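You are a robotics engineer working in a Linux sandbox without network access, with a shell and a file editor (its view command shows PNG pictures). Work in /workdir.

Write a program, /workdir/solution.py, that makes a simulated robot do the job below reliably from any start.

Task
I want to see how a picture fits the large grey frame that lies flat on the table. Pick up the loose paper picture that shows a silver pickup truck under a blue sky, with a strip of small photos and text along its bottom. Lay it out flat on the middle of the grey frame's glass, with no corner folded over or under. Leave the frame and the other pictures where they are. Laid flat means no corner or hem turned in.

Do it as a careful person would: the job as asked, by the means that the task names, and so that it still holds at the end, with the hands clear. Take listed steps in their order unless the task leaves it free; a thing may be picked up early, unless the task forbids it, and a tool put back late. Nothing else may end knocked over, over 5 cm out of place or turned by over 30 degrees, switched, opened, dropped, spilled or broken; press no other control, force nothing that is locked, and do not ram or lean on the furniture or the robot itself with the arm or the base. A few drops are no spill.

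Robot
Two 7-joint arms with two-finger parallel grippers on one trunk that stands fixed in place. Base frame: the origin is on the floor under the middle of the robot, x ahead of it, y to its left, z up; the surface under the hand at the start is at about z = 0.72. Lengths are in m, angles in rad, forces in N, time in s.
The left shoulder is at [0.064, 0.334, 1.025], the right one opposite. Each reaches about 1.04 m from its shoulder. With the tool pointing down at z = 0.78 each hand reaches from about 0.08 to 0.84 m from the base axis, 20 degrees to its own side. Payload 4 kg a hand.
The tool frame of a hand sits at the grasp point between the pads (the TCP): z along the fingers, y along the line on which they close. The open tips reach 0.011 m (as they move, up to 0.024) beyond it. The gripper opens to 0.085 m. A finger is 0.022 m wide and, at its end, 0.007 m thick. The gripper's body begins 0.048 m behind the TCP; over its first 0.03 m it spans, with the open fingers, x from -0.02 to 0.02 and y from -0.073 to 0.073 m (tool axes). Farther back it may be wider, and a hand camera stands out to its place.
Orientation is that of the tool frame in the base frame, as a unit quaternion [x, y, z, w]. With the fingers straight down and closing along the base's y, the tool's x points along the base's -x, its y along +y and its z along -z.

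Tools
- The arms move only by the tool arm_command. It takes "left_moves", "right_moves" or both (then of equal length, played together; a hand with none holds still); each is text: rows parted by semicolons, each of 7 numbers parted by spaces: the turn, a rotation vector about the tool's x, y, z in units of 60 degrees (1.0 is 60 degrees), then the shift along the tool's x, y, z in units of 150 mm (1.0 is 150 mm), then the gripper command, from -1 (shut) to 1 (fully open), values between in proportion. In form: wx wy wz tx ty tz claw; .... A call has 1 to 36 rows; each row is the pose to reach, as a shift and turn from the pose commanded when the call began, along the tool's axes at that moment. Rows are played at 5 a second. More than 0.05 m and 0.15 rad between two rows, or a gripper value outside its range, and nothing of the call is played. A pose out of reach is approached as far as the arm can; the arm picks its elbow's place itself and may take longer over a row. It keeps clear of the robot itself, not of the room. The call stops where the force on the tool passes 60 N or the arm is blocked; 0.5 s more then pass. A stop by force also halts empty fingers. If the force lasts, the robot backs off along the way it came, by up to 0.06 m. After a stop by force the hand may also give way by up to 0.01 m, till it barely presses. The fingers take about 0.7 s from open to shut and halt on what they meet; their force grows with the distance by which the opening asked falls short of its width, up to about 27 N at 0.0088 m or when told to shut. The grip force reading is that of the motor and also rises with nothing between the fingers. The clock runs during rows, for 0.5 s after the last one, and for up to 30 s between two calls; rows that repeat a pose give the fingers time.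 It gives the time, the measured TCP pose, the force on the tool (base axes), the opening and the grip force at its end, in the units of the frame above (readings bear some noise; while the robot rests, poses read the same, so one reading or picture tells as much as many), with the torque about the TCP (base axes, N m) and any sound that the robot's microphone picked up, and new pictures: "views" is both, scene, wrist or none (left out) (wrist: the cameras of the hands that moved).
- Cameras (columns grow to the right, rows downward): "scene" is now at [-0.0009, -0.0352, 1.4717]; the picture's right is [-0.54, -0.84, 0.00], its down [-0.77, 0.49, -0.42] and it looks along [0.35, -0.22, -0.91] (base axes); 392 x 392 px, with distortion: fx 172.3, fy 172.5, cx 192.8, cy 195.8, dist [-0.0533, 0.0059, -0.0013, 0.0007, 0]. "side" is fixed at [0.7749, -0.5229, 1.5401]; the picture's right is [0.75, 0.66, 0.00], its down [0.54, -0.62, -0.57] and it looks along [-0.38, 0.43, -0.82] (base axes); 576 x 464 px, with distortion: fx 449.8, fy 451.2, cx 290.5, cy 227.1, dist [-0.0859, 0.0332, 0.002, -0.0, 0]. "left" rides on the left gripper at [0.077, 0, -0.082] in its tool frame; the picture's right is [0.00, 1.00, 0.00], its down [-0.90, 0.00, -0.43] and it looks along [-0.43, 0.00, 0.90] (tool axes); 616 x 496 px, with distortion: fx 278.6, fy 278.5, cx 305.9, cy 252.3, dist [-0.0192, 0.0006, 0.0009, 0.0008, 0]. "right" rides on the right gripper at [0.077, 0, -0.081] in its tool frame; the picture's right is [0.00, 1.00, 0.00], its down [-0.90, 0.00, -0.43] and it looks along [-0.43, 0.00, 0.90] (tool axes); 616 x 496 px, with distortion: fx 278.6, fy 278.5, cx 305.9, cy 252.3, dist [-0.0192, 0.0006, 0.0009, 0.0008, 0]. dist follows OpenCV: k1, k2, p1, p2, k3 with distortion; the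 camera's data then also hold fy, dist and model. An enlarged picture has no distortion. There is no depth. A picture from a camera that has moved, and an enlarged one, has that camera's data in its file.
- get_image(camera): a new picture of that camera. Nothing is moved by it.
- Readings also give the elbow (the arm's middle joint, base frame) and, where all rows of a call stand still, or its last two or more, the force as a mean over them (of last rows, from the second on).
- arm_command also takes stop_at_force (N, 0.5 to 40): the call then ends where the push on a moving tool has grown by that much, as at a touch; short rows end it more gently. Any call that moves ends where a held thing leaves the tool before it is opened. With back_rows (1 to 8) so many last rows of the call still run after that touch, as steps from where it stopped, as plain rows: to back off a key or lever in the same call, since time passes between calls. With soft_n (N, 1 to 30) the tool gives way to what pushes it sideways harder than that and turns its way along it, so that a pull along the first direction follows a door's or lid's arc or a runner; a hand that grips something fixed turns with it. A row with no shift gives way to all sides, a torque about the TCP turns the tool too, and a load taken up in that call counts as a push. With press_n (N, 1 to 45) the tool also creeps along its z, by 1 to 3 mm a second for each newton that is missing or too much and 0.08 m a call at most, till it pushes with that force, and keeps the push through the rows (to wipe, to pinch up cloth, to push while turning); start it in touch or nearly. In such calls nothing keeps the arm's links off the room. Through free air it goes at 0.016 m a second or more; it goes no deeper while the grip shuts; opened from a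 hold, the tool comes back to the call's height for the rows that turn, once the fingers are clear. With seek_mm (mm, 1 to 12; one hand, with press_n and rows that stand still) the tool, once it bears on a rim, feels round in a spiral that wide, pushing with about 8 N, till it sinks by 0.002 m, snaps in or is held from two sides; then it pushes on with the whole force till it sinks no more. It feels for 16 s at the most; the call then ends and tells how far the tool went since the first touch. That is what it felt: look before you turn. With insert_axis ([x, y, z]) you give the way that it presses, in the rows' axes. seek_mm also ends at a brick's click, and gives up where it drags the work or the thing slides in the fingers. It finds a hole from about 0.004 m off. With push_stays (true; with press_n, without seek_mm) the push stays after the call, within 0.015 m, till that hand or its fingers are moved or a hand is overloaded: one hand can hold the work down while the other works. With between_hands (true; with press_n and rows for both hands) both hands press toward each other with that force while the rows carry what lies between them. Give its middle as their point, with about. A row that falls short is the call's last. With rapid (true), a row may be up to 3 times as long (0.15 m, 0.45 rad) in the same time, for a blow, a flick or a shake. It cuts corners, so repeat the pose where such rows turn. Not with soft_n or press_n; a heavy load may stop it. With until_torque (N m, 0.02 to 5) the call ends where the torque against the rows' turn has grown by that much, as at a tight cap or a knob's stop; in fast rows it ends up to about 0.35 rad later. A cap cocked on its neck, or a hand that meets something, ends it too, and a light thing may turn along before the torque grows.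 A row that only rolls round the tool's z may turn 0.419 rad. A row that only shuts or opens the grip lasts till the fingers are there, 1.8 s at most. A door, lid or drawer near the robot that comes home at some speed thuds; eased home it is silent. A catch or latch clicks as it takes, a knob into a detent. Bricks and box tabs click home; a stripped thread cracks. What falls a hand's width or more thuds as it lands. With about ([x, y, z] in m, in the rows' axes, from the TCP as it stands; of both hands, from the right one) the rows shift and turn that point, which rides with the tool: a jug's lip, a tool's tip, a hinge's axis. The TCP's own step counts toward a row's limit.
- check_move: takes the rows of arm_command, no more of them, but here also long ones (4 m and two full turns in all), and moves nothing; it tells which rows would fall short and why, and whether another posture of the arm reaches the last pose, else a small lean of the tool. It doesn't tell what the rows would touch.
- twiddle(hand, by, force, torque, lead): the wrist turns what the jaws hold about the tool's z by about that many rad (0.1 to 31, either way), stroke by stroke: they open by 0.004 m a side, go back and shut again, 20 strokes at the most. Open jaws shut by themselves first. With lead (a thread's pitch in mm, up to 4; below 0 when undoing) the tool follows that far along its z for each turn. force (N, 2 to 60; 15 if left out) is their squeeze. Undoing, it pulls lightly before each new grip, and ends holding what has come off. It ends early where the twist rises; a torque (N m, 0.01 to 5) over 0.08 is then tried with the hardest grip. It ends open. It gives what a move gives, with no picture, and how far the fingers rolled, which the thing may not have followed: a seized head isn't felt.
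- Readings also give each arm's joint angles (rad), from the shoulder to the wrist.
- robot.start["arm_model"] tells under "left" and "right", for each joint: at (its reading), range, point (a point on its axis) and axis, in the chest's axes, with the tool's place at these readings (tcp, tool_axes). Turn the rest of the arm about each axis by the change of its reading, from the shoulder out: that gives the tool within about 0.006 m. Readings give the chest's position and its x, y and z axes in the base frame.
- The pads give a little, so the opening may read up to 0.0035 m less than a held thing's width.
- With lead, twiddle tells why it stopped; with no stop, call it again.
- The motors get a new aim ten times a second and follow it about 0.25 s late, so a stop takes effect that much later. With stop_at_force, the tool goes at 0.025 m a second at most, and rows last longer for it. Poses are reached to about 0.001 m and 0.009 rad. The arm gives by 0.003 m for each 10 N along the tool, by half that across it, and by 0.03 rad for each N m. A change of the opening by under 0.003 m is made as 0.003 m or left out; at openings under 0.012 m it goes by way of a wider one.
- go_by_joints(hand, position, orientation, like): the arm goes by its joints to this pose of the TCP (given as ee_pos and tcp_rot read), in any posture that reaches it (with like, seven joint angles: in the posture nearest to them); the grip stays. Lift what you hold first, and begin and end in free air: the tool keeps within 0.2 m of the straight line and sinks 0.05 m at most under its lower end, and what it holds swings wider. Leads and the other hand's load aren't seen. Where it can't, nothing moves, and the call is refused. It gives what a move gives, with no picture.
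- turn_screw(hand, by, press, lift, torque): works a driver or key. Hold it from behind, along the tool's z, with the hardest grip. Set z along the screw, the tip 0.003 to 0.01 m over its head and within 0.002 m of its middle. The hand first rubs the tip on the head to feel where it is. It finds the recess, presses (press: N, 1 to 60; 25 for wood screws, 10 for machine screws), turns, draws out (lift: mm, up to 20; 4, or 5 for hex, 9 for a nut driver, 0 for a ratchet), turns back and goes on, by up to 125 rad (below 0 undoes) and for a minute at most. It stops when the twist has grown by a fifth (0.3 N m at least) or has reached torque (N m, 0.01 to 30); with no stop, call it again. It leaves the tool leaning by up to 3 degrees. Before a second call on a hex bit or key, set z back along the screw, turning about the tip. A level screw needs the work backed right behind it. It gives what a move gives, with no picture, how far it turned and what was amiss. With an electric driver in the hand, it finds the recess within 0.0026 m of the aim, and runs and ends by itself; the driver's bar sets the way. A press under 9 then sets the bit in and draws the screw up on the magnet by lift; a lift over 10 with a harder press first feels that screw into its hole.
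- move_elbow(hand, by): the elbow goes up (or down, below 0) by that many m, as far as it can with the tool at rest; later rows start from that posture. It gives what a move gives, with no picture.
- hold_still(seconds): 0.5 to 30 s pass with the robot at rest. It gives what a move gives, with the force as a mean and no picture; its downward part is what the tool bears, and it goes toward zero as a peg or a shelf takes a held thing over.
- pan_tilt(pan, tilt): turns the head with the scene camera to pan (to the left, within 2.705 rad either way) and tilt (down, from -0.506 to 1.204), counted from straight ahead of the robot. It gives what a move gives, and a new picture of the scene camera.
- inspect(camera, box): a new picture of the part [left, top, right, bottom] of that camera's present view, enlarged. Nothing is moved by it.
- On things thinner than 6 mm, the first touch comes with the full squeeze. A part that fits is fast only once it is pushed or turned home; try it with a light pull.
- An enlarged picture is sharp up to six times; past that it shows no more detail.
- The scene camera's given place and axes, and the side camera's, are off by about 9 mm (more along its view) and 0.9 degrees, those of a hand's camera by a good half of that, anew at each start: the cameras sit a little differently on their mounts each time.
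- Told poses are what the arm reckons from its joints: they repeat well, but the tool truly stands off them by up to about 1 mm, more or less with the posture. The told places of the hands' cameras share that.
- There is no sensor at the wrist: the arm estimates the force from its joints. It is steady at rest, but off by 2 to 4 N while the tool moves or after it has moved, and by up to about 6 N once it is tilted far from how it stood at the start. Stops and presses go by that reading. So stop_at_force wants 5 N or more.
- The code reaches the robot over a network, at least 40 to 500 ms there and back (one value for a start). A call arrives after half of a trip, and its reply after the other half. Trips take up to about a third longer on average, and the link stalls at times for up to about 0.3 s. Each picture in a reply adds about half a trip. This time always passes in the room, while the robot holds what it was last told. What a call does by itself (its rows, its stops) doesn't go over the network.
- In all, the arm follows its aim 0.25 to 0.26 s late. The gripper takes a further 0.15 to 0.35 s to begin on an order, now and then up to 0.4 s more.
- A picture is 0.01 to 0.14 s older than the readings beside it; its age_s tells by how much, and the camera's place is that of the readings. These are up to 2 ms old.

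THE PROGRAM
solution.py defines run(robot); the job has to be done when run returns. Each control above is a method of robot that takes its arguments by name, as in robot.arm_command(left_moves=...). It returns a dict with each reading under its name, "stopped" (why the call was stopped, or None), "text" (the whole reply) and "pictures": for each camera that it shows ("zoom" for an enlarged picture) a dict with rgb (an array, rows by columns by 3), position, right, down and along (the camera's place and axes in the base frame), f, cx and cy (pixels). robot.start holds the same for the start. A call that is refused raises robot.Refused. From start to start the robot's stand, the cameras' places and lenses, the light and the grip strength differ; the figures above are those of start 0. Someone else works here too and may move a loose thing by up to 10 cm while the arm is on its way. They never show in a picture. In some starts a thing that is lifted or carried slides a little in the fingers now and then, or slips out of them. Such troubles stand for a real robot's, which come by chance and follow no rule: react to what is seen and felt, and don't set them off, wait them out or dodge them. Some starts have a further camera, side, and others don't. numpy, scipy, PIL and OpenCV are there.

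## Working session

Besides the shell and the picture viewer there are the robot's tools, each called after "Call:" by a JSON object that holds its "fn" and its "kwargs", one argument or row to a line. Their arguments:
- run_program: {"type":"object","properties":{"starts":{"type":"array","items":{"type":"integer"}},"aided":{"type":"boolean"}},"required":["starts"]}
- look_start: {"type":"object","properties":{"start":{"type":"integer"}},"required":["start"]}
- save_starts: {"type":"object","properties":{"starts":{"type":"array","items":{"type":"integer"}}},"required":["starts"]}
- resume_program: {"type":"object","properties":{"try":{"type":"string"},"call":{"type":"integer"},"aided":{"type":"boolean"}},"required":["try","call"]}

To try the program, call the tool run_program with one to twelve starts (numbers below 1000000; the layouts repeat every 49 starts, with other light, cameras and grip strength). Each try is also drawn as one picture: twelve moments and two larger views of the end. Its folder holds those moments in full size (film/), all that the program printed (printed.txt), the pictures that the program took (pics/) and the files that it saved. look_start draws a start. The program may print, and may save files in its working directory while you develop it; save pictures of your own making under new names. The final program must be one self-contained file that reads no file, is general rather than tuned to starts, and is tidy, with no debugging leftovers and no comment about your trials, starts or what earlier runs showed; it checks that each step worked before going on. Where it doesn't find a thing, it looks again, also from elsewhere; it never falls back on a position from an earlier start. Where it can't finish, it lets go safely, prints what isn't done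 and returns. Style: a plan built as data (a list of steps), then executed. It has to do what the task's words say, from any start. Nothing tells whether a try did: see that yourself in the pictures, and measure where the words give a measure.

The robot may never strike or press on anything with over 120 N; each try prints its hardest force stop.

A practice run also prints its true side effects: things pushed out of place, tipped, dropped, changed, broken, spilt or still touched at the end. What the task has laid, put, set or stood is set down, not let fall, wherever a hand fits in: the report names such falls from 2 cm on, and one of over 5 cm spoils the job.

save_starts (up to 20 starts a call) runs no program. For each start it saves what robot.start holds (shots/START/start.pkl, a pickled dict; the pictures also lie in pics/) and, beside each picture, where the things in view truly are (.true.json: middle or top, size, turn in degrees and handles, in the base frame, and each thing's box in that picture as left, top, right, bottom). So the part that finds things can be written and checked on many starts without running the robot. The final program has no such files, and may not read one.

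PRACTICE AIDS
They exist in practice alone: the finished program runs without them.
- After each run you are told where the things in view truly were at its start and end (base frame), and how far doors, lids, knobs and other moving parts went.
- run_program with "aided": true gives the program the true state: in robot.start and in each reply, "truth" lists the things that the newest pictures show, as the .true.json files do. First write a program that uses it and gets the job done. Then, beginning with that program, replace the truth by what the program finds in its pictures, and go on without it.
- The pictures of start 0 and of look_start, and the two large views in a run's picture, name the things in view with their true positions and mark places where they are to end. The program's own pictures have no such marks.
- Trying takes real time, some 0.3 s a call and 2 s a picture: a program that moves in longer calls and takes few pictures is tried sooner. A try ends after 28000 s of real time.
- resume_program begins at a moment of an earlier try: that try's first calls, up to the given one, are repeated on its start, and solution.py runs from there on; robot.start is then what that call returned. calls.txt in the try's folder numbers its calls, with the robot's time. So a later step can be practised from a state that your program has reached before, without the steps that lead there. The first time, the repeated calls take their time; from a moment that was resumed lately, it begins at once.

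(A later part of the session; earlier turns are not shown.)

View /workdir/dev/ends016.png

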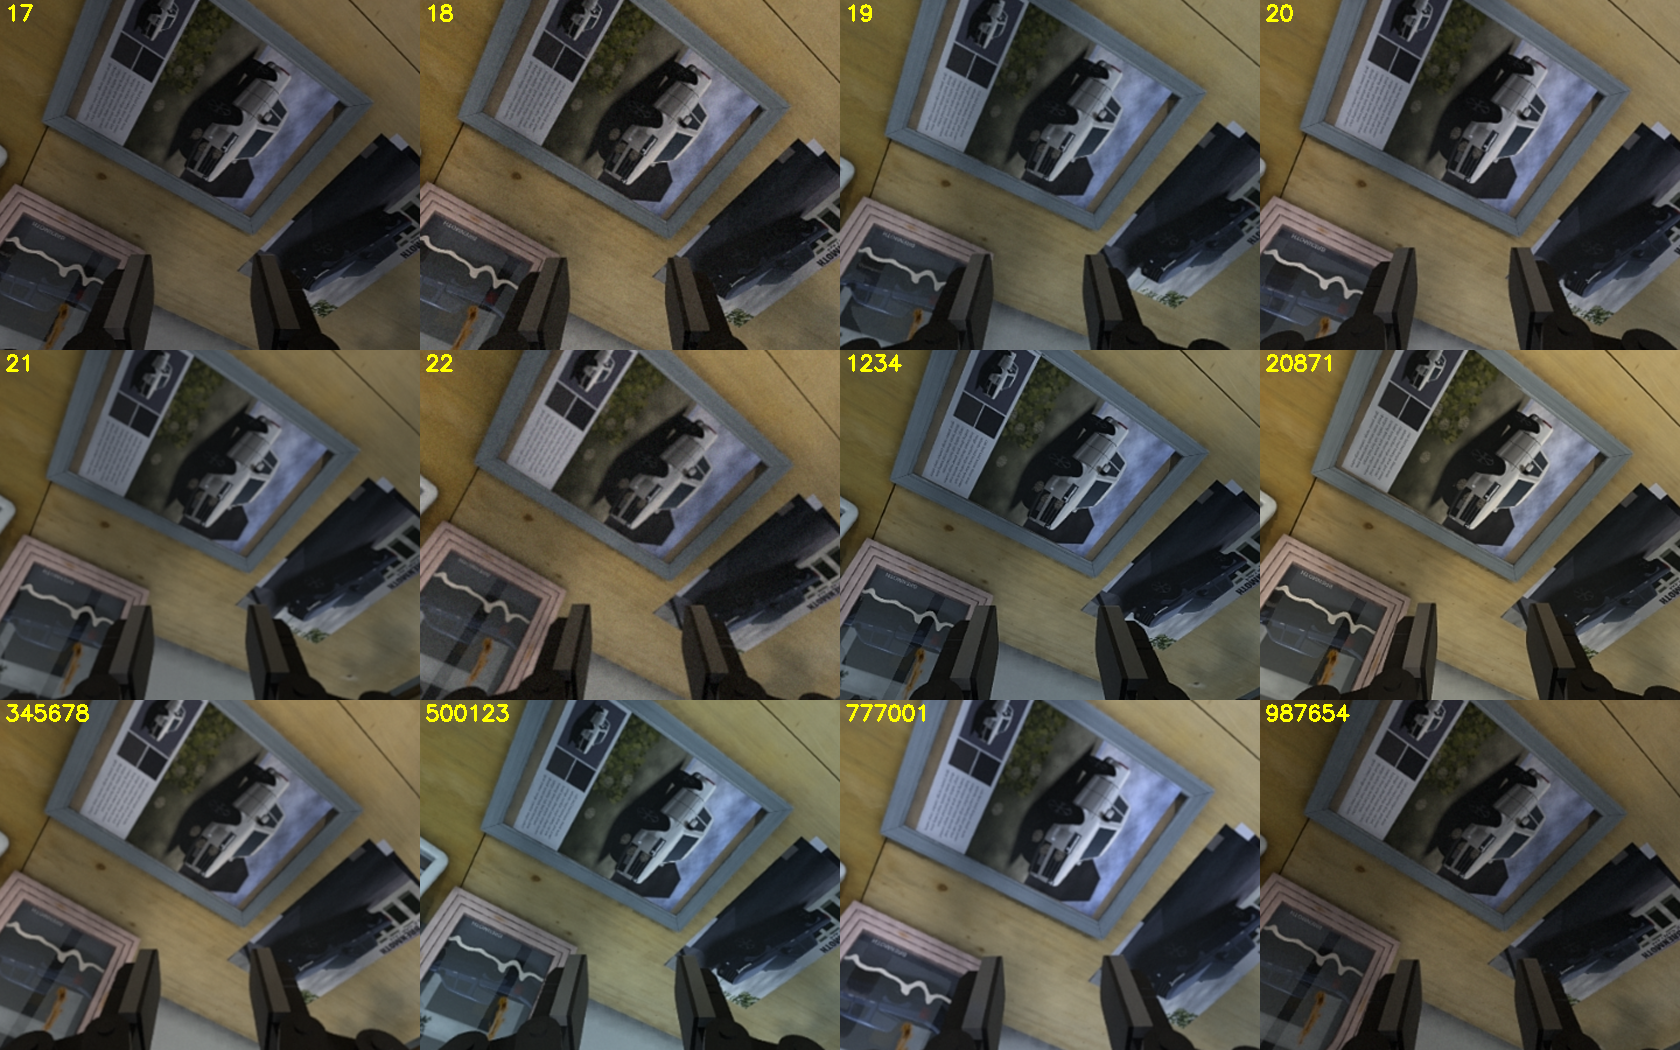

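Call:
{"fn": "run_program", "kwargs": {
  "starts": [23,26,31,36,43,48,4242,65537,131313,271828,618033,909090]
}}

```text
start 23: the program ran to its end; ended at 112 s after 46 calls; force stops 0; side effects: none; picture: runs/017_start23/film.png
truly, at the start (base frame, m): silver pickup picture middle [0.43, -0.45, 0.72], its own corners [[0.322, -0.569, 0.72], [0.516, -0.586, 0.72], [0.538, -0.331, 0.72], [0.344, -0.314, 0.72]], 100% lying open; grey frame recess top [0.705, -0.1, 0.728], turned 93.0 degrees; rag middle [0.695, -0.56, 0.722], its own corners [[0.604, -0.457, 0.721], [0.585, -0.486, 0.723], [0.801, -0.495, 0.724], [0.812, -0.49, 0.721]], 50% lying open
truly, at the end (base frame, m): silver pickup picture middle [0.703, -0.1, 0.728], its own corners [[0.613, -0.232, 0.731], [0.807, -0.222, 0.728], [0.794, 0.032, 0.728], [0.599, 0.022, 0.731]], 100% lying open; grey frame recess top [0.705, -0.1, 0.728], turned 93.0 degrees; purple brochure page middle [0.735, 0.212, 0.72], its own corners [[0.586, 0.118, 0.72], [0.875, 0.106, 0.72], [0.884, 0.306, 0.72], [0.595, 0.318, 0.721]], 100% lying open; black pickup picture middle [0.746, 0.207, 0.721], its own corners [[0.598, 0.102, 0.72], [0.894, 0.102, 0.72], [0.894, 0.312, 0.72], [0.597, 0.312, 0.721]], 100% lying open; large picture frame middle [0.705, -0.1, 0.727], turned 93.0 degrees; grey frame glass middle [0.705, -0.1, 0.727], turned 93.0 degrees; spotted backing board middle [0.705, -0.1, 0.724], turned 93.0 degrees; rag middle [0.695, -0.56, 0.722], its own corners [[0.604, -0.457, 0.721], [0.585, -0.486, 0.723], [0.801, -0.495, 0.724], [0.812, -0.49, 0.721]], 50% lying open
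truly, parts that move: white frame strut turns from 0 (shut) to 38 (open) degrees: 38.4 at the start, 38.4 to 38.4 on the way, 38.4 at the end
Done: the picture lies flat on the middle of the glass.

start 26: the program ran to its end; ended at 124 s after 46 calls; force stops 0; side effects: none; picture: runs/017_start26/film.png
truly, at the start (base frame, m): silver pickup picture middle [0.38, -0.5, 0.72], its own corners [[0.272, -0.619, 0.72], [0.466, -0.636, 0.72], [0.488, -0.382, 0.72], [0.294, -0.365, 0.72]], 100% lying open; grey frame recess top [0.655, -0.15, 0.728], turned 93.0 degrees; rag middle [0.645, -0.61, 0.722], its own corners [[0.554, -0.507, 0.721], [0.535, -0.537, 0.723], [0.751, -0.546, 0.724], [0.762, -0.54, 0.721]], 50% lying open; large picture frame middle [0.655, -0.15, 0.727], turned 93.0 degrees; grey frame glass middle [0.655, -0.15, 0.727], turned 93.0 degrees; spotted backing board middle [0.655, -0.15, 0.724], turned 93.0 degrees; purple brochure page middle [0.685, 0.162, 0.72], its own corners [[0.536, 0.068, 0.72], [0.826, 0.056, 0.72], [0.834, 0.255, 0.72], [0.545, 0.268, 0.721]], 100% lying open; black pickup picture middle [0.696, 0.157, 0.721], its own corners [[0.548, 0.052, 0.72], [0.845, 0.052, 0.72], [0.845, 0.262, 0.72], [0.548, 0.262, 0.721]], 100% lying open
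truly, at the end (base frame, m): silver pickup picture middle [0.653, -0.152, 0.728], its own corners [[0.562, -0.284, 0.732], [0.757, -0.274, 0.728], [0.744, -0.02, 0.728], [0.55, -0.029, 0.731]], 100% lying open; grey frame recess top [0.655, -0.15, 0.728], turned 93.0 degrees; purple brochure page middle [0.685, 0.162, 0.72], its own corners [[0.536, 0.068, 0.72], [0.826, 0.056, 0.72], [0.834, 0.255, 0.72], [0.545, 0.268, 0.721]], 100% lying open; black pickup picture middle [0.696, 0.157, 0.721], its own corners [[0.548, 0.052, 0.72], [0.845, 0.052, 0.72], [0.845, 0.262, 0.72], [0.548, 0.262, 0.721]], 100% lying open; large picture frame middle [0.655, -0.15, 0.727], turned 93.0 degrees; grey frame glass middle [0.655, -0.15, 0.727], turned 93.0 degrees; spotted backing board middle [0.655, -0.15, 0.724], turned 93.0 degrees; picture frame middle [0.887, -0.424, 0.834], turned -99.0 degrees; rag middle [0.645, -0.61, 0.722], its own corners [[0.554, -0.507, 0.721], [0.535, -0.537, 0.723], [0.751, -0.546, 0.724], [0.762, -0.54, 0.721]], 50% lying open; white frame pane middle [0.891, -0.425, 0.831], turned -99.0 degrees; two pickups picture middle [0.892, -0.425, 0.831], its own corners [[0.862, -0.336, 0.73], [0.837, -0.501, 0.73], [0.922, -0.514, 0.932], [0.947, -0.349, 0.932]], 41% lying open
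truly, parts that move: white frame strut turns from 0 (shut) to 38 (open) degrees: 38.4 at the start, 38.4 to 38.4 on the way, 38.4 at the end
Done: the picture lies flat on the middle of the glass.

start 31: the program ran to its end; ended at 114 s after 46 calls; force stops 0; side effects: none; picture: runs/017_start31/film.png
truly, at the start (base frame, m): silver pickup picture middle [0.48, -0.45, 0.72], its own corners [[0.372, -0.569, 0.72], [0.566, -0.586, 0.72], [0.588, -0.332, 0.72], [0.394, -0.315, 0.72]], 100% lying open; grey frame recess top [0.755, -0.1, 0.728], turned 93.0 degrees; rag middle [0.745, -0.56, 0.722], its own corners [[0.654, -0.457, 0.721], [0.635, -0.487, 0.723], [0.851, -0.496, 0.724], [0.862, -0.49, 0.721]], 50% lying open; large picture frame middle [0.755, -0.1, 0.727], turned 93.0 degrees; grey frame glass middle [0.755, -0.1, 0.727], turned 93.0 degrees; spotted backing board middle [0.755, -0.1, 0.724], turned 93.0 degrees
truly, at the end (base frame, m): silver pickup picture middle [0.753, -0.101, 0.728], its own corners [[0.663, -0.233, 0.731], [0.857, -0.223, 0.728], [0.844, 0.032, 0.728], [0.649, 0.021, 0.731]], 100% lying open; grey frame recess top [0.755, -0.1, 0.728], turned 93.0 degrees; purple brochure page middle [0.785, 0.212, 0.72], its own corners [[0.636, 0.118, 0.72], [0.926, 0.106, 0.72], [0.934, 0.305, 0.72], [0.645, 0.318, 0.721]], 100% lying open; black pickup picture middle [0.796, 0.207, 0.721], its own corners [[0.648, 0.102, 0.72], [0.945, 0.102, 0.72], [0.945, 0.312, 0.72], [0.648, 0.312, 0.721]], 100% lying open; large picture frame middle [0.755, -0.1, 0.727], turned 93.0 degrees; grey frame glass middle [0.755, -0.1, 0.727], turned 93.0 degrees; spotted backing board middle [0.755, -0.1,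 0.724], turned 93.0 degrees; rag middle [0.745, -0.56, 0.722], its own corners [[0.654, -0.457, 0.721], [0.635, -0.487, 0.723], [0.851, -0.496, 0.724], [0.862, -0.49, 0.721]], 50% lying open
truly, parts that move: white frame strut turns from 0 (shut) to 38 (open) degrees: 38.4 at the start, 38.4 to 38.4 on the way, 38.4 at the end
Done: the picture lies flat on the middle of the glass.

start 36: the program ran to its end; ended at 117 s after 46 calls; force stops 0; side effects: none; picture: runs/017_start36/film.png
truly, at the start (base frame, m): silver pickup picture middle [0.43, -0.45, 0.72], its own corners [[0.322, -0.569, 0.72], [0.516, -0.586, 0.72], [0.538, -0.332, 0.72], [0.344, -0.315, 0.72]], 100% lying open; grey frame recess top [0.705, -0.1, 0.728], turned 93.0 degrees; large picture frame middle [0.705, -0.1, 0.727], turned 93.0 degrees; grey frame glass middle [0.705, -0.1, 0.727], turned 93.0 degrees; spotted backing board middle [0.705, -0.1, 0.724], turned 93.0 degrees; rag middle [0.695, -0.56, 0.722], its own corners [[0.604, -0.457, 0.721], [0.585, -0.487, 0.723], [0.801, -0.496, 0.724], [0.812, -0.49, 0.721]], 50% lying open; purple brochure page middle [0.735, 0.212, 0.72], its own corners [[0.586, 0.118, 0.72], [0.876, 0.106, 0.72], [0.884, 0.305, 0.72], [0.595, 0.318, 0.721]], 100% lying open
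truly, at the end (base frame, m): silver pickup picture middle [0.703, -0.101, 0.728], its own corners [[0.613, -0.234, 0.731], [0.807, -0.224, 0.728], [0.794, 0.031, 0.728], [0.599, 0.021, 0.731]], 100% lying open; grey frame recess top [0.705, -0.1, 0.728], turned 93.0 degrees; purple brochure page middle [0.735, 0.212, 0.72], its own corners [[0.586, 0.118, 0.72], [0.876, 0.106, 0.72], [0.884, 0.305, 0.72], [0.595, 0.318, 0.721]], 100% lying open; black pickup picture middle [0.746, 0.207, 0.721], its own corners [[0.598, 0.102, 0.72], [0.895, 0.102, 0.72], [0.895, 0.312, 0.72], [0.598, 0.312, 0.721]], 100% lying open; large picture frame middle [0.705, -0.1, 0.727], turned 93.0 degrees; grey frame glass middle [0.705, -0.1, 0.727], turned 93.0 degrees; spotted backing board middle [0.705, -0.1, 0.724], turned 93.0 degrees; rag middle [0.695, -0.56, 0.722], its own corners [[0.604, -0.457, 0.721], [0.585, -0.487, 0.723], [0.801, -0.496, 0.724], [0.812, -0.49, 0.721]], 50% lying open
truly, parts that move: white frame strut turns from 0 (shut) to 38 (open) degrees: 38.4 at the start, 38.4 to 38.4 on the way, 38.4 at the end
Done: the picture lies flat on the middle of the glass.

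start 43: the program ran to its end; ended at 120 s after 46 calls; force stops 0; side effects: none; picture: runs/017_start43/film.png
truly, at the start (base frame, m): silver pickup picture middle [0.43, -0.45, 0.72], its own corners [[0.322, -0.569, 0.72], [0.516, -0.586, 0.72], [0.538, -0.332, 0.72], [0.344, -0.315, 0.72]], 100% lying open; grey frame recess top [0.705, -0.1, 0.728], turned 93.0 degrees; rag middle [0.695, -0.56, 0.722], its own corners [[0.604, -0.457, 0.721], [0.585, -0.487, 0.723], [0.801, -0.496, 0.724], [0.812, -0.49, 0.721]], 50% lying open; large picture frame middle [0.705, -0.1, 0.727], turned 93.0 degrees; grey frame glass middle [0.705, -0.1, 0.727], turned 93.0 degrees; spotted backing board middle [0.705, -0.1, 0.724], turned 93.0 degrees; purple brochure page middle [0.735, 0.212, 0.72], its own corners [[0.586, 0.118, 0.72], [0.876, 0.106, 0.72], [0.884, 0.305, 0.72], [0.595, 0.318, 0.721]], 100% lying open; black pickup picture middle [0.746, 0.207, 0.721], its own corners [[0.598, 0.102, 0.72], [0.895, 0.102, 0.72], [0.895, 0.312, 0.72], [0.598, 0.312, 0.721]], 100% lying open
truly, at the end (base frame, m): silver pickup picture middle [0.702, -0.096, 0.728], its own corners [[0.614, -0.23, 0.731], [0.808, -0.217, 0.728], [0.79, 0.038, 0.728], [0.596, 0.024, 0.732]], 100% lying open; grey frame recess top [0.705, -0.1, 0.728], turned 93.0 degrees; purple brochure page middle [0.735, 0.212, 0.72], its own corners [[0.586, 0.118, 0.72], [0.876, 0.106, 0.72], [0.884, 0.305, 0.72], [0.595, 0.318, 0.721]], 100% lying open; black pickup picture middle [0.746, 0.207, 0.721], its own corners [[0.598, 0.102, 0.72], [0.895, 0.102, 0.72], [0.895, 0.312, 0.72], [0.598, 0.312, 0.721]], 100% lying open; large picture frame middle [0.705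, -0.1, 0.727], turned 93.0 degrees; grey frame glass middle [0.705, -0.1, 0.727], turned 93.0 degrees; spotted backing board middle [0.705, -0.1, 0.724], turned 93.0 degrees; rag middle [0.695, -0.56, 0.722], its own corners [[0.604, -0.457, 0.721], [0.585, -0.487, 0.723], [0.801, -0.496, 0.724], [0.812, -0.49, 0.721]], 50% lying open
truly, parts that move: white frame strut turns from 0 (shut) to 38 (open) degrees: 38.4 at the start, 38.4 to 38.4 on the way, 38.4 at the end
Done: the picture lies flat on the middle of the glass.

start 48: the program ran to its end; ended at 108 s after 46 calls; force stops 0; side effects: none; picture: runs/017_start48/film.png
truly, at the start (base frame, m): silver pickup picture middle [0.43, -0.45, 0.72], its own corners [[0.322, -0.569, 0.72], [0.516, -0.586, 0.72], [0.538, -0.332, 0.72], [0.344, -0.315, 0.72]], 100% lying open; grey frame recess top [0.705, -0.1, 0.728], turned 93.0 degrees; large picture frame middle [0.705, -0.1, 0.727], turned 93.0 degrees; rag middle [0.695, -0.56, 0.722], its own corners [[0.604, -0.457, 0.721], [0.585, -0.487, 0.723], [0.801, -0.496, 0.724], [0.812, -0.49, 0.721]], 50% lying open; grey frame glass middle [0.705, -0.1, 0.727], turned 93.0 degrees; spotted backing board middle [0.705, -0.1, 0.724], turned 93.0 degrees
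truly, at the end (base frame, m): silver pickup picture middle [0.703, -0.1, 0.728], its own corners [[0.613, -0.232, 0.731], [0.807, -0.222, 0.728], [0.794, 0.032, 0.728], [0.599, 0.022, 0.731]], 100% lying open; grey frame recess top [0.705, -0.1, 0.728], turned 93.0 degrees; purple brochure page middle [0.735, 0.212, 0.72], its own corners [[0.586, 0.118, 0.72], [0.876, 0.106, 0.72], [0.884, 0.305, 0.72], [0.595, 0.318, 0.721]], 100% lying open; black pickup picture middle [0.746, 0.207, 0.721], its own corners [[0.598, 0.102, 0.72], [0.895, 0.102, 0.72], [0.895, 0.312, 0.72], [0.598, 0.312, 0.721]], 100% lying open; large picture frame middle [0.705, -0.1, 0.727], turned 93.0 degrees; grey frame glass middle [0.705, -0.1, 0.727], turned 93.0 degrees; spotted backing board middle [0.705, -0.1, 0.724], turned 93.0 degrees; rag middle [0.695, -0.56, 0.722], its own corners [[0.604, -0.457, 0.721], [0.585, -0.487, 0.723], [0.801, -0.496, 0.724], [0.812, -0.49, 0.721]], 50% lying open
truly, parts that move: white frame strut turns from 0 (shut) to 38 (open) degrees: 38.4 at the start, 38.4 to 38.4 on the way, 38.4 at the end
Done: the picture lies flat on the middle of the glass.

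start 4242: the program ran to its end; ended at 114 s after 47 calls; force stops 0; side effects: none; picture: runs/017_start4242/film.png
truly, at the start (base frame, m): silver pickup picture middle [0.43, -0.4, 0.72], its own corners [[0.322, -0.519, 0.72], [0.516, -0.536, 0.72], [0.538, -0.282, 0.72], [0.344, -0.265, 0.72]], 100% lying open; grey frame recess top [0.705, -0.05, 0.728], turned 93.0 degrees; large picture frame middle [0.705, -0.05, 0.727], turned 93.0 degrees; grey frame glass middle [0.705, -0.05, 0.727], turned 93.0 degrees; spotted backing board middle [0.705, -0.05, 0.724], turned 93.0 degrees; rag middle [0.695, -0.51, 0.722], its own corners [[0.604, -0.407, 0.721], [0.585, -0.437, 0.723], [0.801, -0.446, 0.724], [0.812, -0.44, 0.721]], 50% lying open; purple brochure page middle [0.735, 0.262, 0.72], its own corners [[0.586, 0.168, 0.72], [0.876, 0.156, 0.72], [0.884, 0.355, 0.72], [0.595, 0.368, 0.721]], 100% lying open; black pickup picture middle [0.746, 0.257, 0.721], its own corners [[0.598, 0.152, 0.72], [0.895, 0.152, 0.72], [0.895, 0.362, 0.72], [0.598, 0.362, 0.721]], 100% lying open
truly, at the end (base frame, m): silver pickup picture middle [0.703, -0.051, 0.728], its own corners [[0.613, -0.184, 0.731], [0.807, -0.173, 0.728], [0.794, 0.081, 0.728], [0.599, 0.071, 0.731]], 100% lying open; grey frame recess top [0.705, -0.05, 0.728], turned 93.0 degrees; purple brochure page middle [0.735, 0.262, 0.72], its own corners [[0.586, 0.168, 0.72], [0.876, 0.156, 0.72], [0.884, 0.355, 0.72], [0.595, 0.368, 0.721]], 100% lying open; black pickup picture middle [0.746, 0.257, 0.721], its own corners [[0.598, 0.152, 0.72], [0.895, 0.152, 0.72], [0.895, 0.362, 0.72], [0.598, 0.362, 0.721]], 100% lying open; rag middle [0.695, -0.51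, 0.722], its own corners [[0.604, -0.407, 0.721], [0.585, -0.437, 0.723], [0.801, -0.446, 0.724], [0.812, -0.44, 0.721]], 50% lying open; large picture frame middle [0.705, -0.05, 0.727], turned 93.0 degrees; grey frame glass middle [0.705, -0.05, 0.727], turned 93.0 degrees; spotted backing board middle [0.705, -0.05, 0.724], turned 93.0 degrees
truly, parts that move: white frame strut turns from 0 (shut) to 38 (open) degrees: 38.4 at the start, 38.4 to 38.4 on the way, 38.4 at the end
Done: the picture lies flat on the middle of the glass.

start 65537: the program ran to its end; ended at 130 s after 46 calls; force stops 0; side effects: none; picture: runs/017_start65537/film.png
truly, at the start (base frame, m): silver pickup picture middle [0.38, -0.45, 0.72], its own corners [[0.272, -0.569, 0.72], [0.466, -0.586, 0.72], [0.488, -0.332, 0.72], [0.294, -0.315, 0.72]], 100% lying open; grey frame recess top [0.655, -0.1, 0.728], turned 93.0 degrees; large picture frame middle [0.655, -0.1, 0.727], turned 93.0 degrees; grey frame glass middle [0.655, -0.1, 0.727], turned 93.0 degrees; spotted backing board middle [0.655, -0.1, 0.724], turned 93.0 degrees; purple brochure page middle [0.685, 0.212, 0.72], its own corners [[0.536, 0.118, 0.72], [0.826, 0.106, 0.72], [0.834, 0.305, 0.72], [0.545, 0.318, 0.721]], 100% lying open; black pickup picture middle [0.696, 0.207, 0.721], its own corners [[0.548, 0.102, 0.72], [0.845, 0.102, 0.72], [0.845, 0.312, 0.72], [0.548, 0.312, 0.721]], 100% lying open
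truly, at the end (base frame, m): silver pickup picture middle [0.653, -0.103, 0.728], its own corners [[0.561, -0.234, 0.732], [0.756, -0.226, 0.728], [0.745, 0.029, 0.728], [0.55, 0.02, 0.731]], 100% lying open; grey frame recess top [0.655, -0.1, 0.728], turned 93.0 degrees; purple brochure page middle [0.685, 0.212, 0.72], its own corners [[0.536, 0.118, 0.72], [0.826, 0.106, 0.72], [0.834, 0.305, 0.72], [0.545, 0.318, 0.721]], 100% lying open; black pickup picture middle [0.696, 0.207, 0.721], its own corners [[0.548, 0.102, 0.72], [0.845, 0.102, 0.72], [0.845, 0.312, 0.72], [0.548, 0.312, 0.721]], 100% lying open; large picture frame middle [0.655, -0.1, 0.727], turned 93.0 degrees; grey frame glass middle [0.655, -0.1, 0.727], turned 93.0 degrees; spotted backing board middle [0.655, -0.1, 0.724], turned 93.0 degrees; rag middle [0.645, -0.56, 0.722], its own corners [[0.554, -0.457, 0.721], [0.535, -0.487, 0.723], [0.751, -0.496, 0.724], [0.762, -0.49, 0.721]], 50% lying open; picture frame middle [0.887, -0.374, 0.834], turned -99.0 degrees; white frame pane middle [0.891, -0.375, 0.831], turned -99.0 degrees; two pickups picture middle [0.892, -0.375, 0.831], its own corners [[0.862, -0.286, 0.73], [0.837, -0.451, 0.73], [0.922, -0.464, 0.932], [0.947, -0.299, 0.932]], 41% lying open
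truly, parts that move: white frame strut turns from 0 (shut) to 38 (open) degrees: 38.4 at the start, 38.4 to 38.4 on the way, 38.4 at the end
Done: the picture lies flat on the middle of the glass.

start 131313: the program ran to its end; ended at 116 s after 46 calls; force stops 0; side effects: none; picture: runs/017_start131313/film.png
truly, at the start (base frame, m): silver pickup picture middle [0.43, -0.45, 0.72], its own corners [[0.322, -0.569, 0.72], [0.516, -0.586, 0.72], [0.538, -0.332, 0.72], [0.344, -0.315, 0.72]], 100% lying open; grey frame recess top [0.705, -0.1, 0.728], turned 93.0 degrees; rag middle [0.695, -0.56, 0.722], its own corners [[0.604, -0.457, 0.721], [0.585, -0.487, 0.723], [0.801, -0.496, 0.724], [0.812, -0.49, 0.721]], 50% lying open; large picture frame middle [0.705, -0.1, 0.727], turned 93.0 degrees; grey frame glass middle [0.705, -0.1, 0.727], turned 93.0 degrees; spotted backing board middle [0.705, -0.1, 0.724], turned 93.0 degrees
truly, at the end (base frame, m): silver pickup picture middle [0.703, -0.101, 0.728], its own corners [[0.612, -0.233, 0.731], [0.807, -0.223, 0.728], [0.794, 0.031, 0.728], [0.599, 0.021, 0.731]], 100% lying open; grey frame recess top [0.705, -0.1, 0.728], turned 93.0 degrees; purple brochure page middle [0.735, 0.212, 0.72], its own corners [[0.586, 0.118, 0.72], [0.876, 0.106, 0.72], [0.884, 0.305, 0.72], [0.595, 0.318, 0.721]], 100% lying open; black pickup picture middle [0.746, 0.207, 0.721], its own corners [[0.598, 0.102, 0.72], [0.895, 0.102, 0.72], [0.895, 0.312, 0.72], [0.598, 0.312, 0.721]], 100% lying open; large picture frame middle [0.705, -0.1, 0.727], turned 93.0 degrees; grey frame glass middle [0.705, -0.1, 0.727], turned 93.0 degrees; spotted backing board middle [0.705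, -0.1, 0.724], turned 93.0 degrees; rag middle [0.695, -0.56, 0.722], its own corners [[0.604, -0.457, 0.721], [0.585, -0.487, 0.723], [0.801, -0.496, 0.724], [0.812, -0.49, 0.721]], 50% lying open
truly, parts that move: white frame strut turns from 0 (shut) to 38 (open) degrees: 38.4 at the start, 38.4 to 38.4 on the way, 38.4 at the end
Done: the picture lies flat on the middle of the glass.

start 271828: the program ran to its end; ended at 110 s after 46 calls; force stops 0; side effects: none; picture: runs/017_start271828/film.png
truly, at the start (base frame, m): silver pickup picture middle [0.43, -0.5, 0.72], its own corners [[0.322, -0.619, 0.72], [0.516, -0.636, 0.72], [0.538, -0.382, 0.72], [0.344, -0.365, 0.72]], 100% lying open; grey frame recess top [0.705, -0.15, 0.728], turned 93.0 degrees; rag middle [0.695, -0.61, 0.722], its own corners [[0.604, -0.507, 0.721], [0.585, -0.537, 0.723], [0.801, -0.546, 0.724], [0.812, -0.54, 0.721]], 50% lying open; large picture frame middle [0.705, -0.15, 0.727], turned 93.0 degrees; grey frame glass middle [0.705, -0.15, 0.727], turned 93.0 degrees; spotted backing board middle [0.705, -0.15, 0.724], turned 93.0 degrees
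truly, at the end (base frame, m): silver pickup picture middle [0.703, -0.15, 0.728], its own corners [[0.613, -0.283, 0.731], [0.808, -0.272, 0.728], [0.793, -0.017, 0.728], [0.598, -0.029, 0.732]], 100% lying open; grey frame recess top [0.705, -0.15, 0.728], turned 93.0 degrees; purple brochure page middle [0.735, 0.162, 0.72], its own corners [[0.586, 0.068, 0.72], [0.876, 0.056, 0.72], [0.884, 0.255, 0.72], [0.595, 0.268, 0.721]], 100% lying open; black pickup picture middle [0.746, 0.157, 0.721], its own corners [[0.598, 0.052, 0.72], [0.895, 0.052, 0.72], [0.895, 0.262, 0.72], [0.598, 0.262, 0.721]], 100% lying open; large picture frame middle [0.705, -0.15, 0.727], turned 93.0 degrees; grey frame glass middle [0.705, -0.15, 0.727], turned 93.0 degrees; spotted backing board middle [0.705, -0.15, 0.724], turned 93.0 degrees
truly, parts that move: white frame strut turns from 0 (shut) to 38 (open) degrees: 38.4 at the start, 38.4 to 38.4 on the way, 38.4 at the end
Done: the picture lies flat on the middle of the glass.

start 618033: the program ran to its end; ended at 114 s after 46 calls; force stops 0; side effects: none; picture: runs/017_start618033/film.png
truly, at the start (base frame, m): silver pickup picture middle [0.43, -0.45, 0.72], its own corners [[0.322, -0.569, 0.72], [0.516, -0.586, 0.72], [0.538, -0.331, 0.72], [0.344, -0.314, 0.72]], 100% lying open; grey frame recess top [0.705, -0.1, 0.728], turned 93.0 degrees; rag middle [0.695, -0.56, 0.722], its own corners [[0.604, -0.457, 0.721], [0.585, -0.486, 0.723], [0.801, -0.495, 0.724], [0.812, -0.49, 0.721]], 50% lying open; picture frame middle [0.937, -0.374, 0.834], turned -98.0 degrees; white frame pane middle [0.941, -0.375, 0.831], turned -98.0 degrees; two pickups picture middle [0.942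, -0.375, 0.831], its own corners [[0.912, -0.286, 0.73], [0.887, -0.451, 0.73], [0.972, -0.464, 0.932], [0.997, -0.299, 0.932]], 41% lying open; large picture frame middle [0.705, -0.1, 0.727], turned 93.0 degrees; grey frame glass middle [0.705, -0.1, 0.727], turned 93.0 degrees; spotted backing board middle [0.705, -0.1, 0.724], turned 93.0 degrees
truly, at the end (base frame, m): silver pickup picture middle [0.703, -0.1, 0.728], its own corners [[0.613, -0.233, 0.731], [0.807, -0.223, 0.728], [0.794, 0.032, 0.728], [0.599, 0.022, 0.731]], 100% lying open; grey frame recess top [0.705, -0.1, 0.728], turned 93.0 degrees; purple brochure page middle [0.735, 0.212, 0.72], its own corners [[0.586, 0.118, 0.72], [0.875, 0.106, 0.72], [0.884, 0.306, 0.72], [0.595, 0.318, 0.721]], 100% lying open; black pickup picture middle [0.746, 0.207, 0.721], its own corners [[0.598, 0.102, 0.72], [0.894, 0.102, 0.72], [0.894, 0.312, 0.72], [0.597, 0.312, 0.721]], 100% lying open; large picture frame middle [0.705, -0.1, 0.727], turned 93.0 degrees; grey frame glass middle [0.705, -0.1, 0.727], turned 93.0 degrees; spotted backing board middle [0.705, -0.1, 0.724], turned 93.0 degrees; rag middle [0.695, -0.56, 0.722], its own corners [[0.604, -0.457, 0.721], [0.585, -0.486, 0.723], [0.801, -0.495, 0.724], [0.812, -0.49, 0.721]], 50% lying open
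truly, parts that move: white frame strut turns from 0 (shut) to 38 (open) degrees: 38.4 at the start, 38.4 to 38.4 on the way, 38.4 at the end
Done: the picture lies flat on the middle of the glass.

start 909090: the program ran to its end; ended at 116 s after 46 calls; force stops 0; side effects: none; picture: runs/017_start909090/film.png
truly, at the start (base frame, m): silver pickup picture middle [0.43, -0.45, 0.72], its own corners [[0.322, -0.569, 0.72], [0.516, -0.586, 0.72], [0.538, -0.332, 0.72], [0.344, -0.315, 0.72]], 100% lying open; grey frame recess top [0.705, -0.1, 0.728], turned 93.0 degrees; large picture frame middle [0.705, -0.1, 0.727], turned 93.0 degrees; grey frame glass middle [0.705, -0.1, 0.727], turned 93.0 degrees; spotted backing board middle [0.705, -0.1, 0.724], turned 93.0 degrees; rag middle [0.695, -0.56, 0.722], its own corners [[0.604, -0.457, 0.721], [0.585, -0.487, 0.723], [0.801, -0.496, 0.724], [0.812, -0.49, 0.721]], 50% lying open; purple brochure page middle [0.735, 0.212, 0.72], its own corners [[0.586, 0.118, 0.72], [0.876, 0.106, 0.72], [0.884, 0.305, 0.72], [0.595, 0.318, 0.721]], 100% lying open; black pickup picture middle [0.746, 0.207, 0.721], its own corners [[0.598, 0.102, 0.72], [0.895, 0.102, 0.72], [0.895, 0.312, 0.72], [0.598, 0.312, 0.721]], 100% lying open
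truly, at the end (base frame, m): silver pickup picture middle [0.703, -0.1, 0.728], its own corners [[0.612, -0.232, 0.731], [0.807, -0.222, 0.728], [0.794, 0.032, 0.728], [0.599, 0.022, 0.731]], 100% lying open; grey frame recess top [0.705, -0.1, 0.728], turned 93.0 degrees; purple brochure page middle [0.735, 0.212, 0.72], its own corners [[0.586, 0.118, 0.72], [0.876, 0.106, 0.72], [0.884, 0.305, 0.72], [0.595, 0.318, 0.721]], 100% lying open; black pickup picture middle [0.746, 0.207, 0.721], its own corners [[0.598, 0.102, 0.72], [0.895, 0.102, 0.72], [0.895, 0.312, 0.72], [0.598, 0.312, 0.721]], 100% lying open; large picture frame middle [0.705, -0.1, 0.727], turned 93.0 degrees; grey frame glass middle [0.705, -0.1, 0.727], turned 93.0 degrees; spotted backing board middle [0.705, -0.1, 0.724], turned 93.0 degrees; rag middle [0.695, -0.56, 0.722], its own corners [[0.604, -0.457, 0.721], [0.585, -0.487, 0.723], [0.801, -0.496, 0.724], [0.812, -0.49, 0.721]], 50% lying open
truly, parts that move: white frame strut turns from 0 (shut) to 38 (open) degrees: 38.4 at the start, 38.4 to 38.4 on the way, 38.4 at the end
Done: the picture lies flat on the middle of the glass.
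```

```bash
cd /workdir/runs; md5sum ../solution.py; python3 - <<'E'
import glob,cv2,numpy as np
tiles=[]
for d in sorted(glob.glob('017_start*'),key=lambda s:int(s.split('start')[1])):
    p=sorted(glob.glob(d+'/pics/*right.png'))[-1]
    im=cv2.imread(p)[10:330,130:490]; im=cv2.resize(im,(405,360),interpolation=cv2.INTER_CUBIC)
    cv2.putText(im,d.split('start')[1],(5,20),0,0.7,(0,255,255),2); tiles.append(im)
cv2.imwrite('/workdir/dev/ends017.png',np.vstack([np.hstack(tiles[i:i+4]) for i in (0,4,8)]))
E
cat 01[67]_start*/printed.txt | sort | uniq -c; grep -n "#" ../solution.py
```

```text
961beb60214c547b7233b9dcae8d63b0  ../solution.py
     24 Done: the picture lies flat on the middle of the glass.
17:# ---------------------------------------------------------------- geometry
55:# ---------------------------------------------------------------- seeing
57:# What the things look like from above: zones (kind, weight, boxes). A box gives its span along
58:# and across the thing, in halves of the thing's rough size.
350:# ---------------------------------------------------------------- moving
353:TIP = 0.024             # how far the tips of the nearly shut fingers reach beyond the TCP
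503:# ---------------------------------------------------------------- the job
505:TABLE = 0.72            # the table's nominal height; the fingers feel the true one
506:DOCK_Y = -0.62          # where the hand has room at the table's edge, right of the robot's stand
510:CARRY_HEIGHT = 0.205    # the hanging sheet clears the frame with the fingers this high
511:SPREAD = 0.036          # the opening with which the fingertips slide the sheet
512:FINGER_ROOM = 0.018     # how far a sliding fingertip keeps from the frame's rim and the table's edge
519:# Laying the sheet down: how far its far edge stays short of its place (m), the fingers' height
520:# as a part of the sheet's free width, and their tilt (degrees).
537:    # -- looking
641:    # -- sliding
723:    # -- carrying
832:    # -- finishing
872:# Each step names the one to go back to after a setback. Those that fetch the picture are left
873:# out when it already lies on the glass.
```

View /workdir/dev/ends017.png

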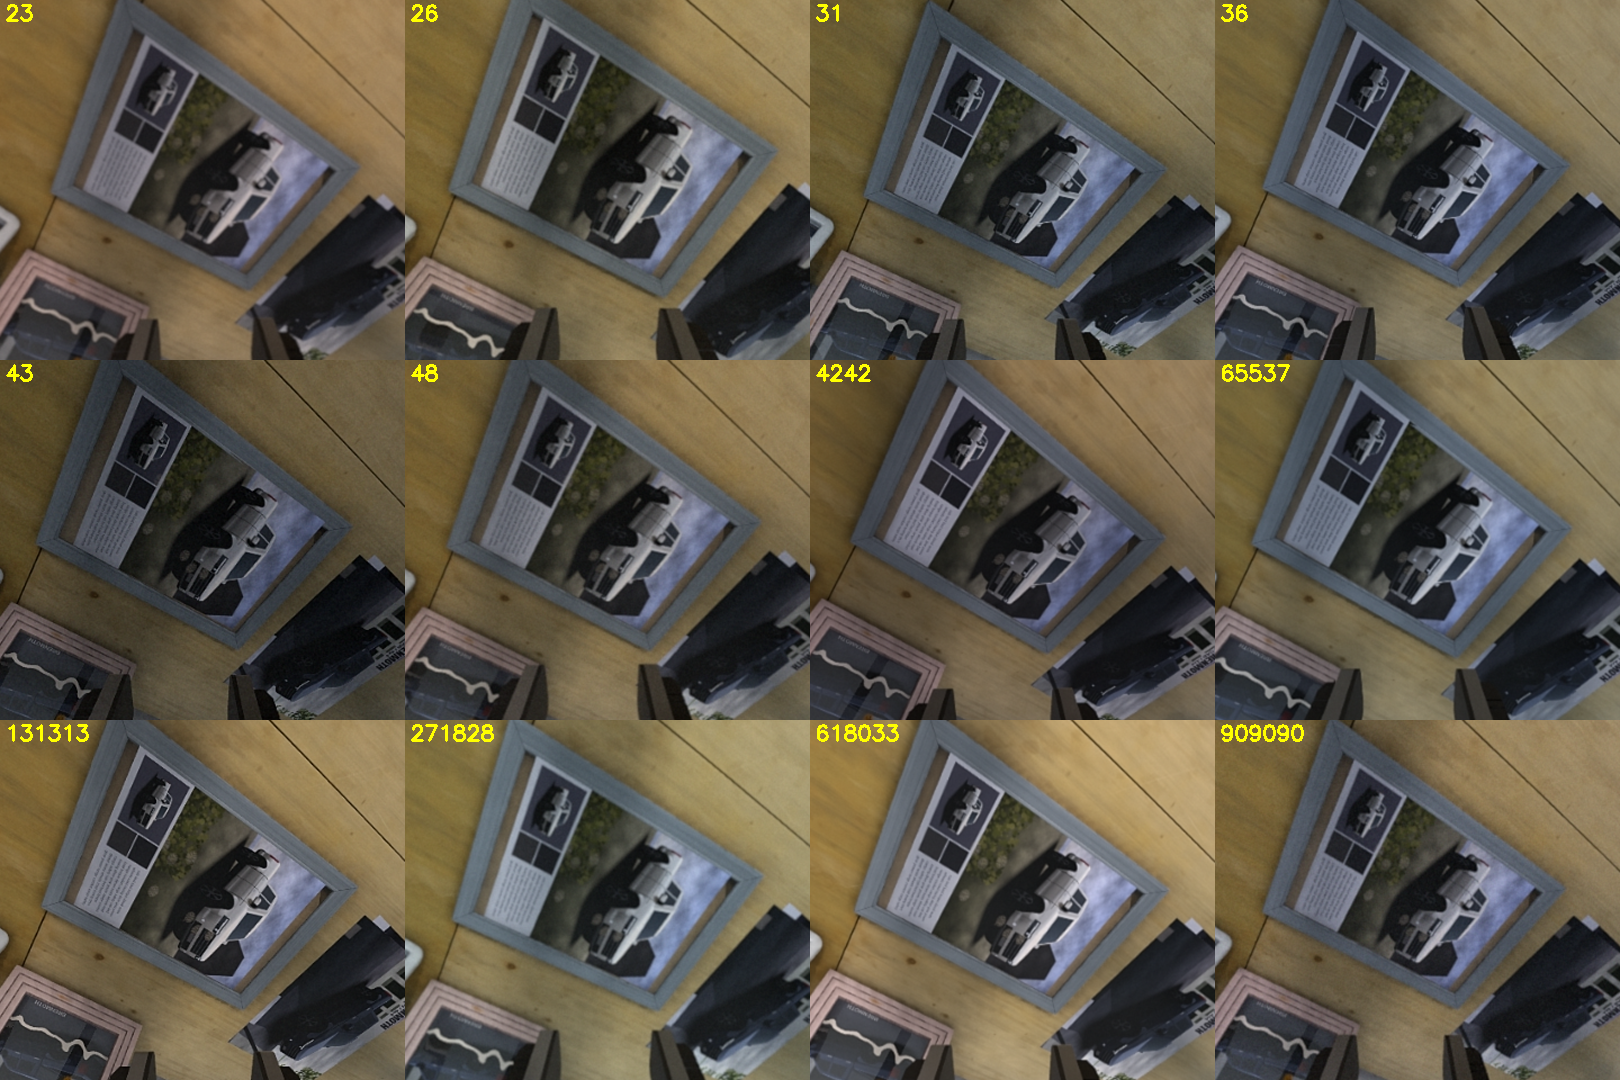

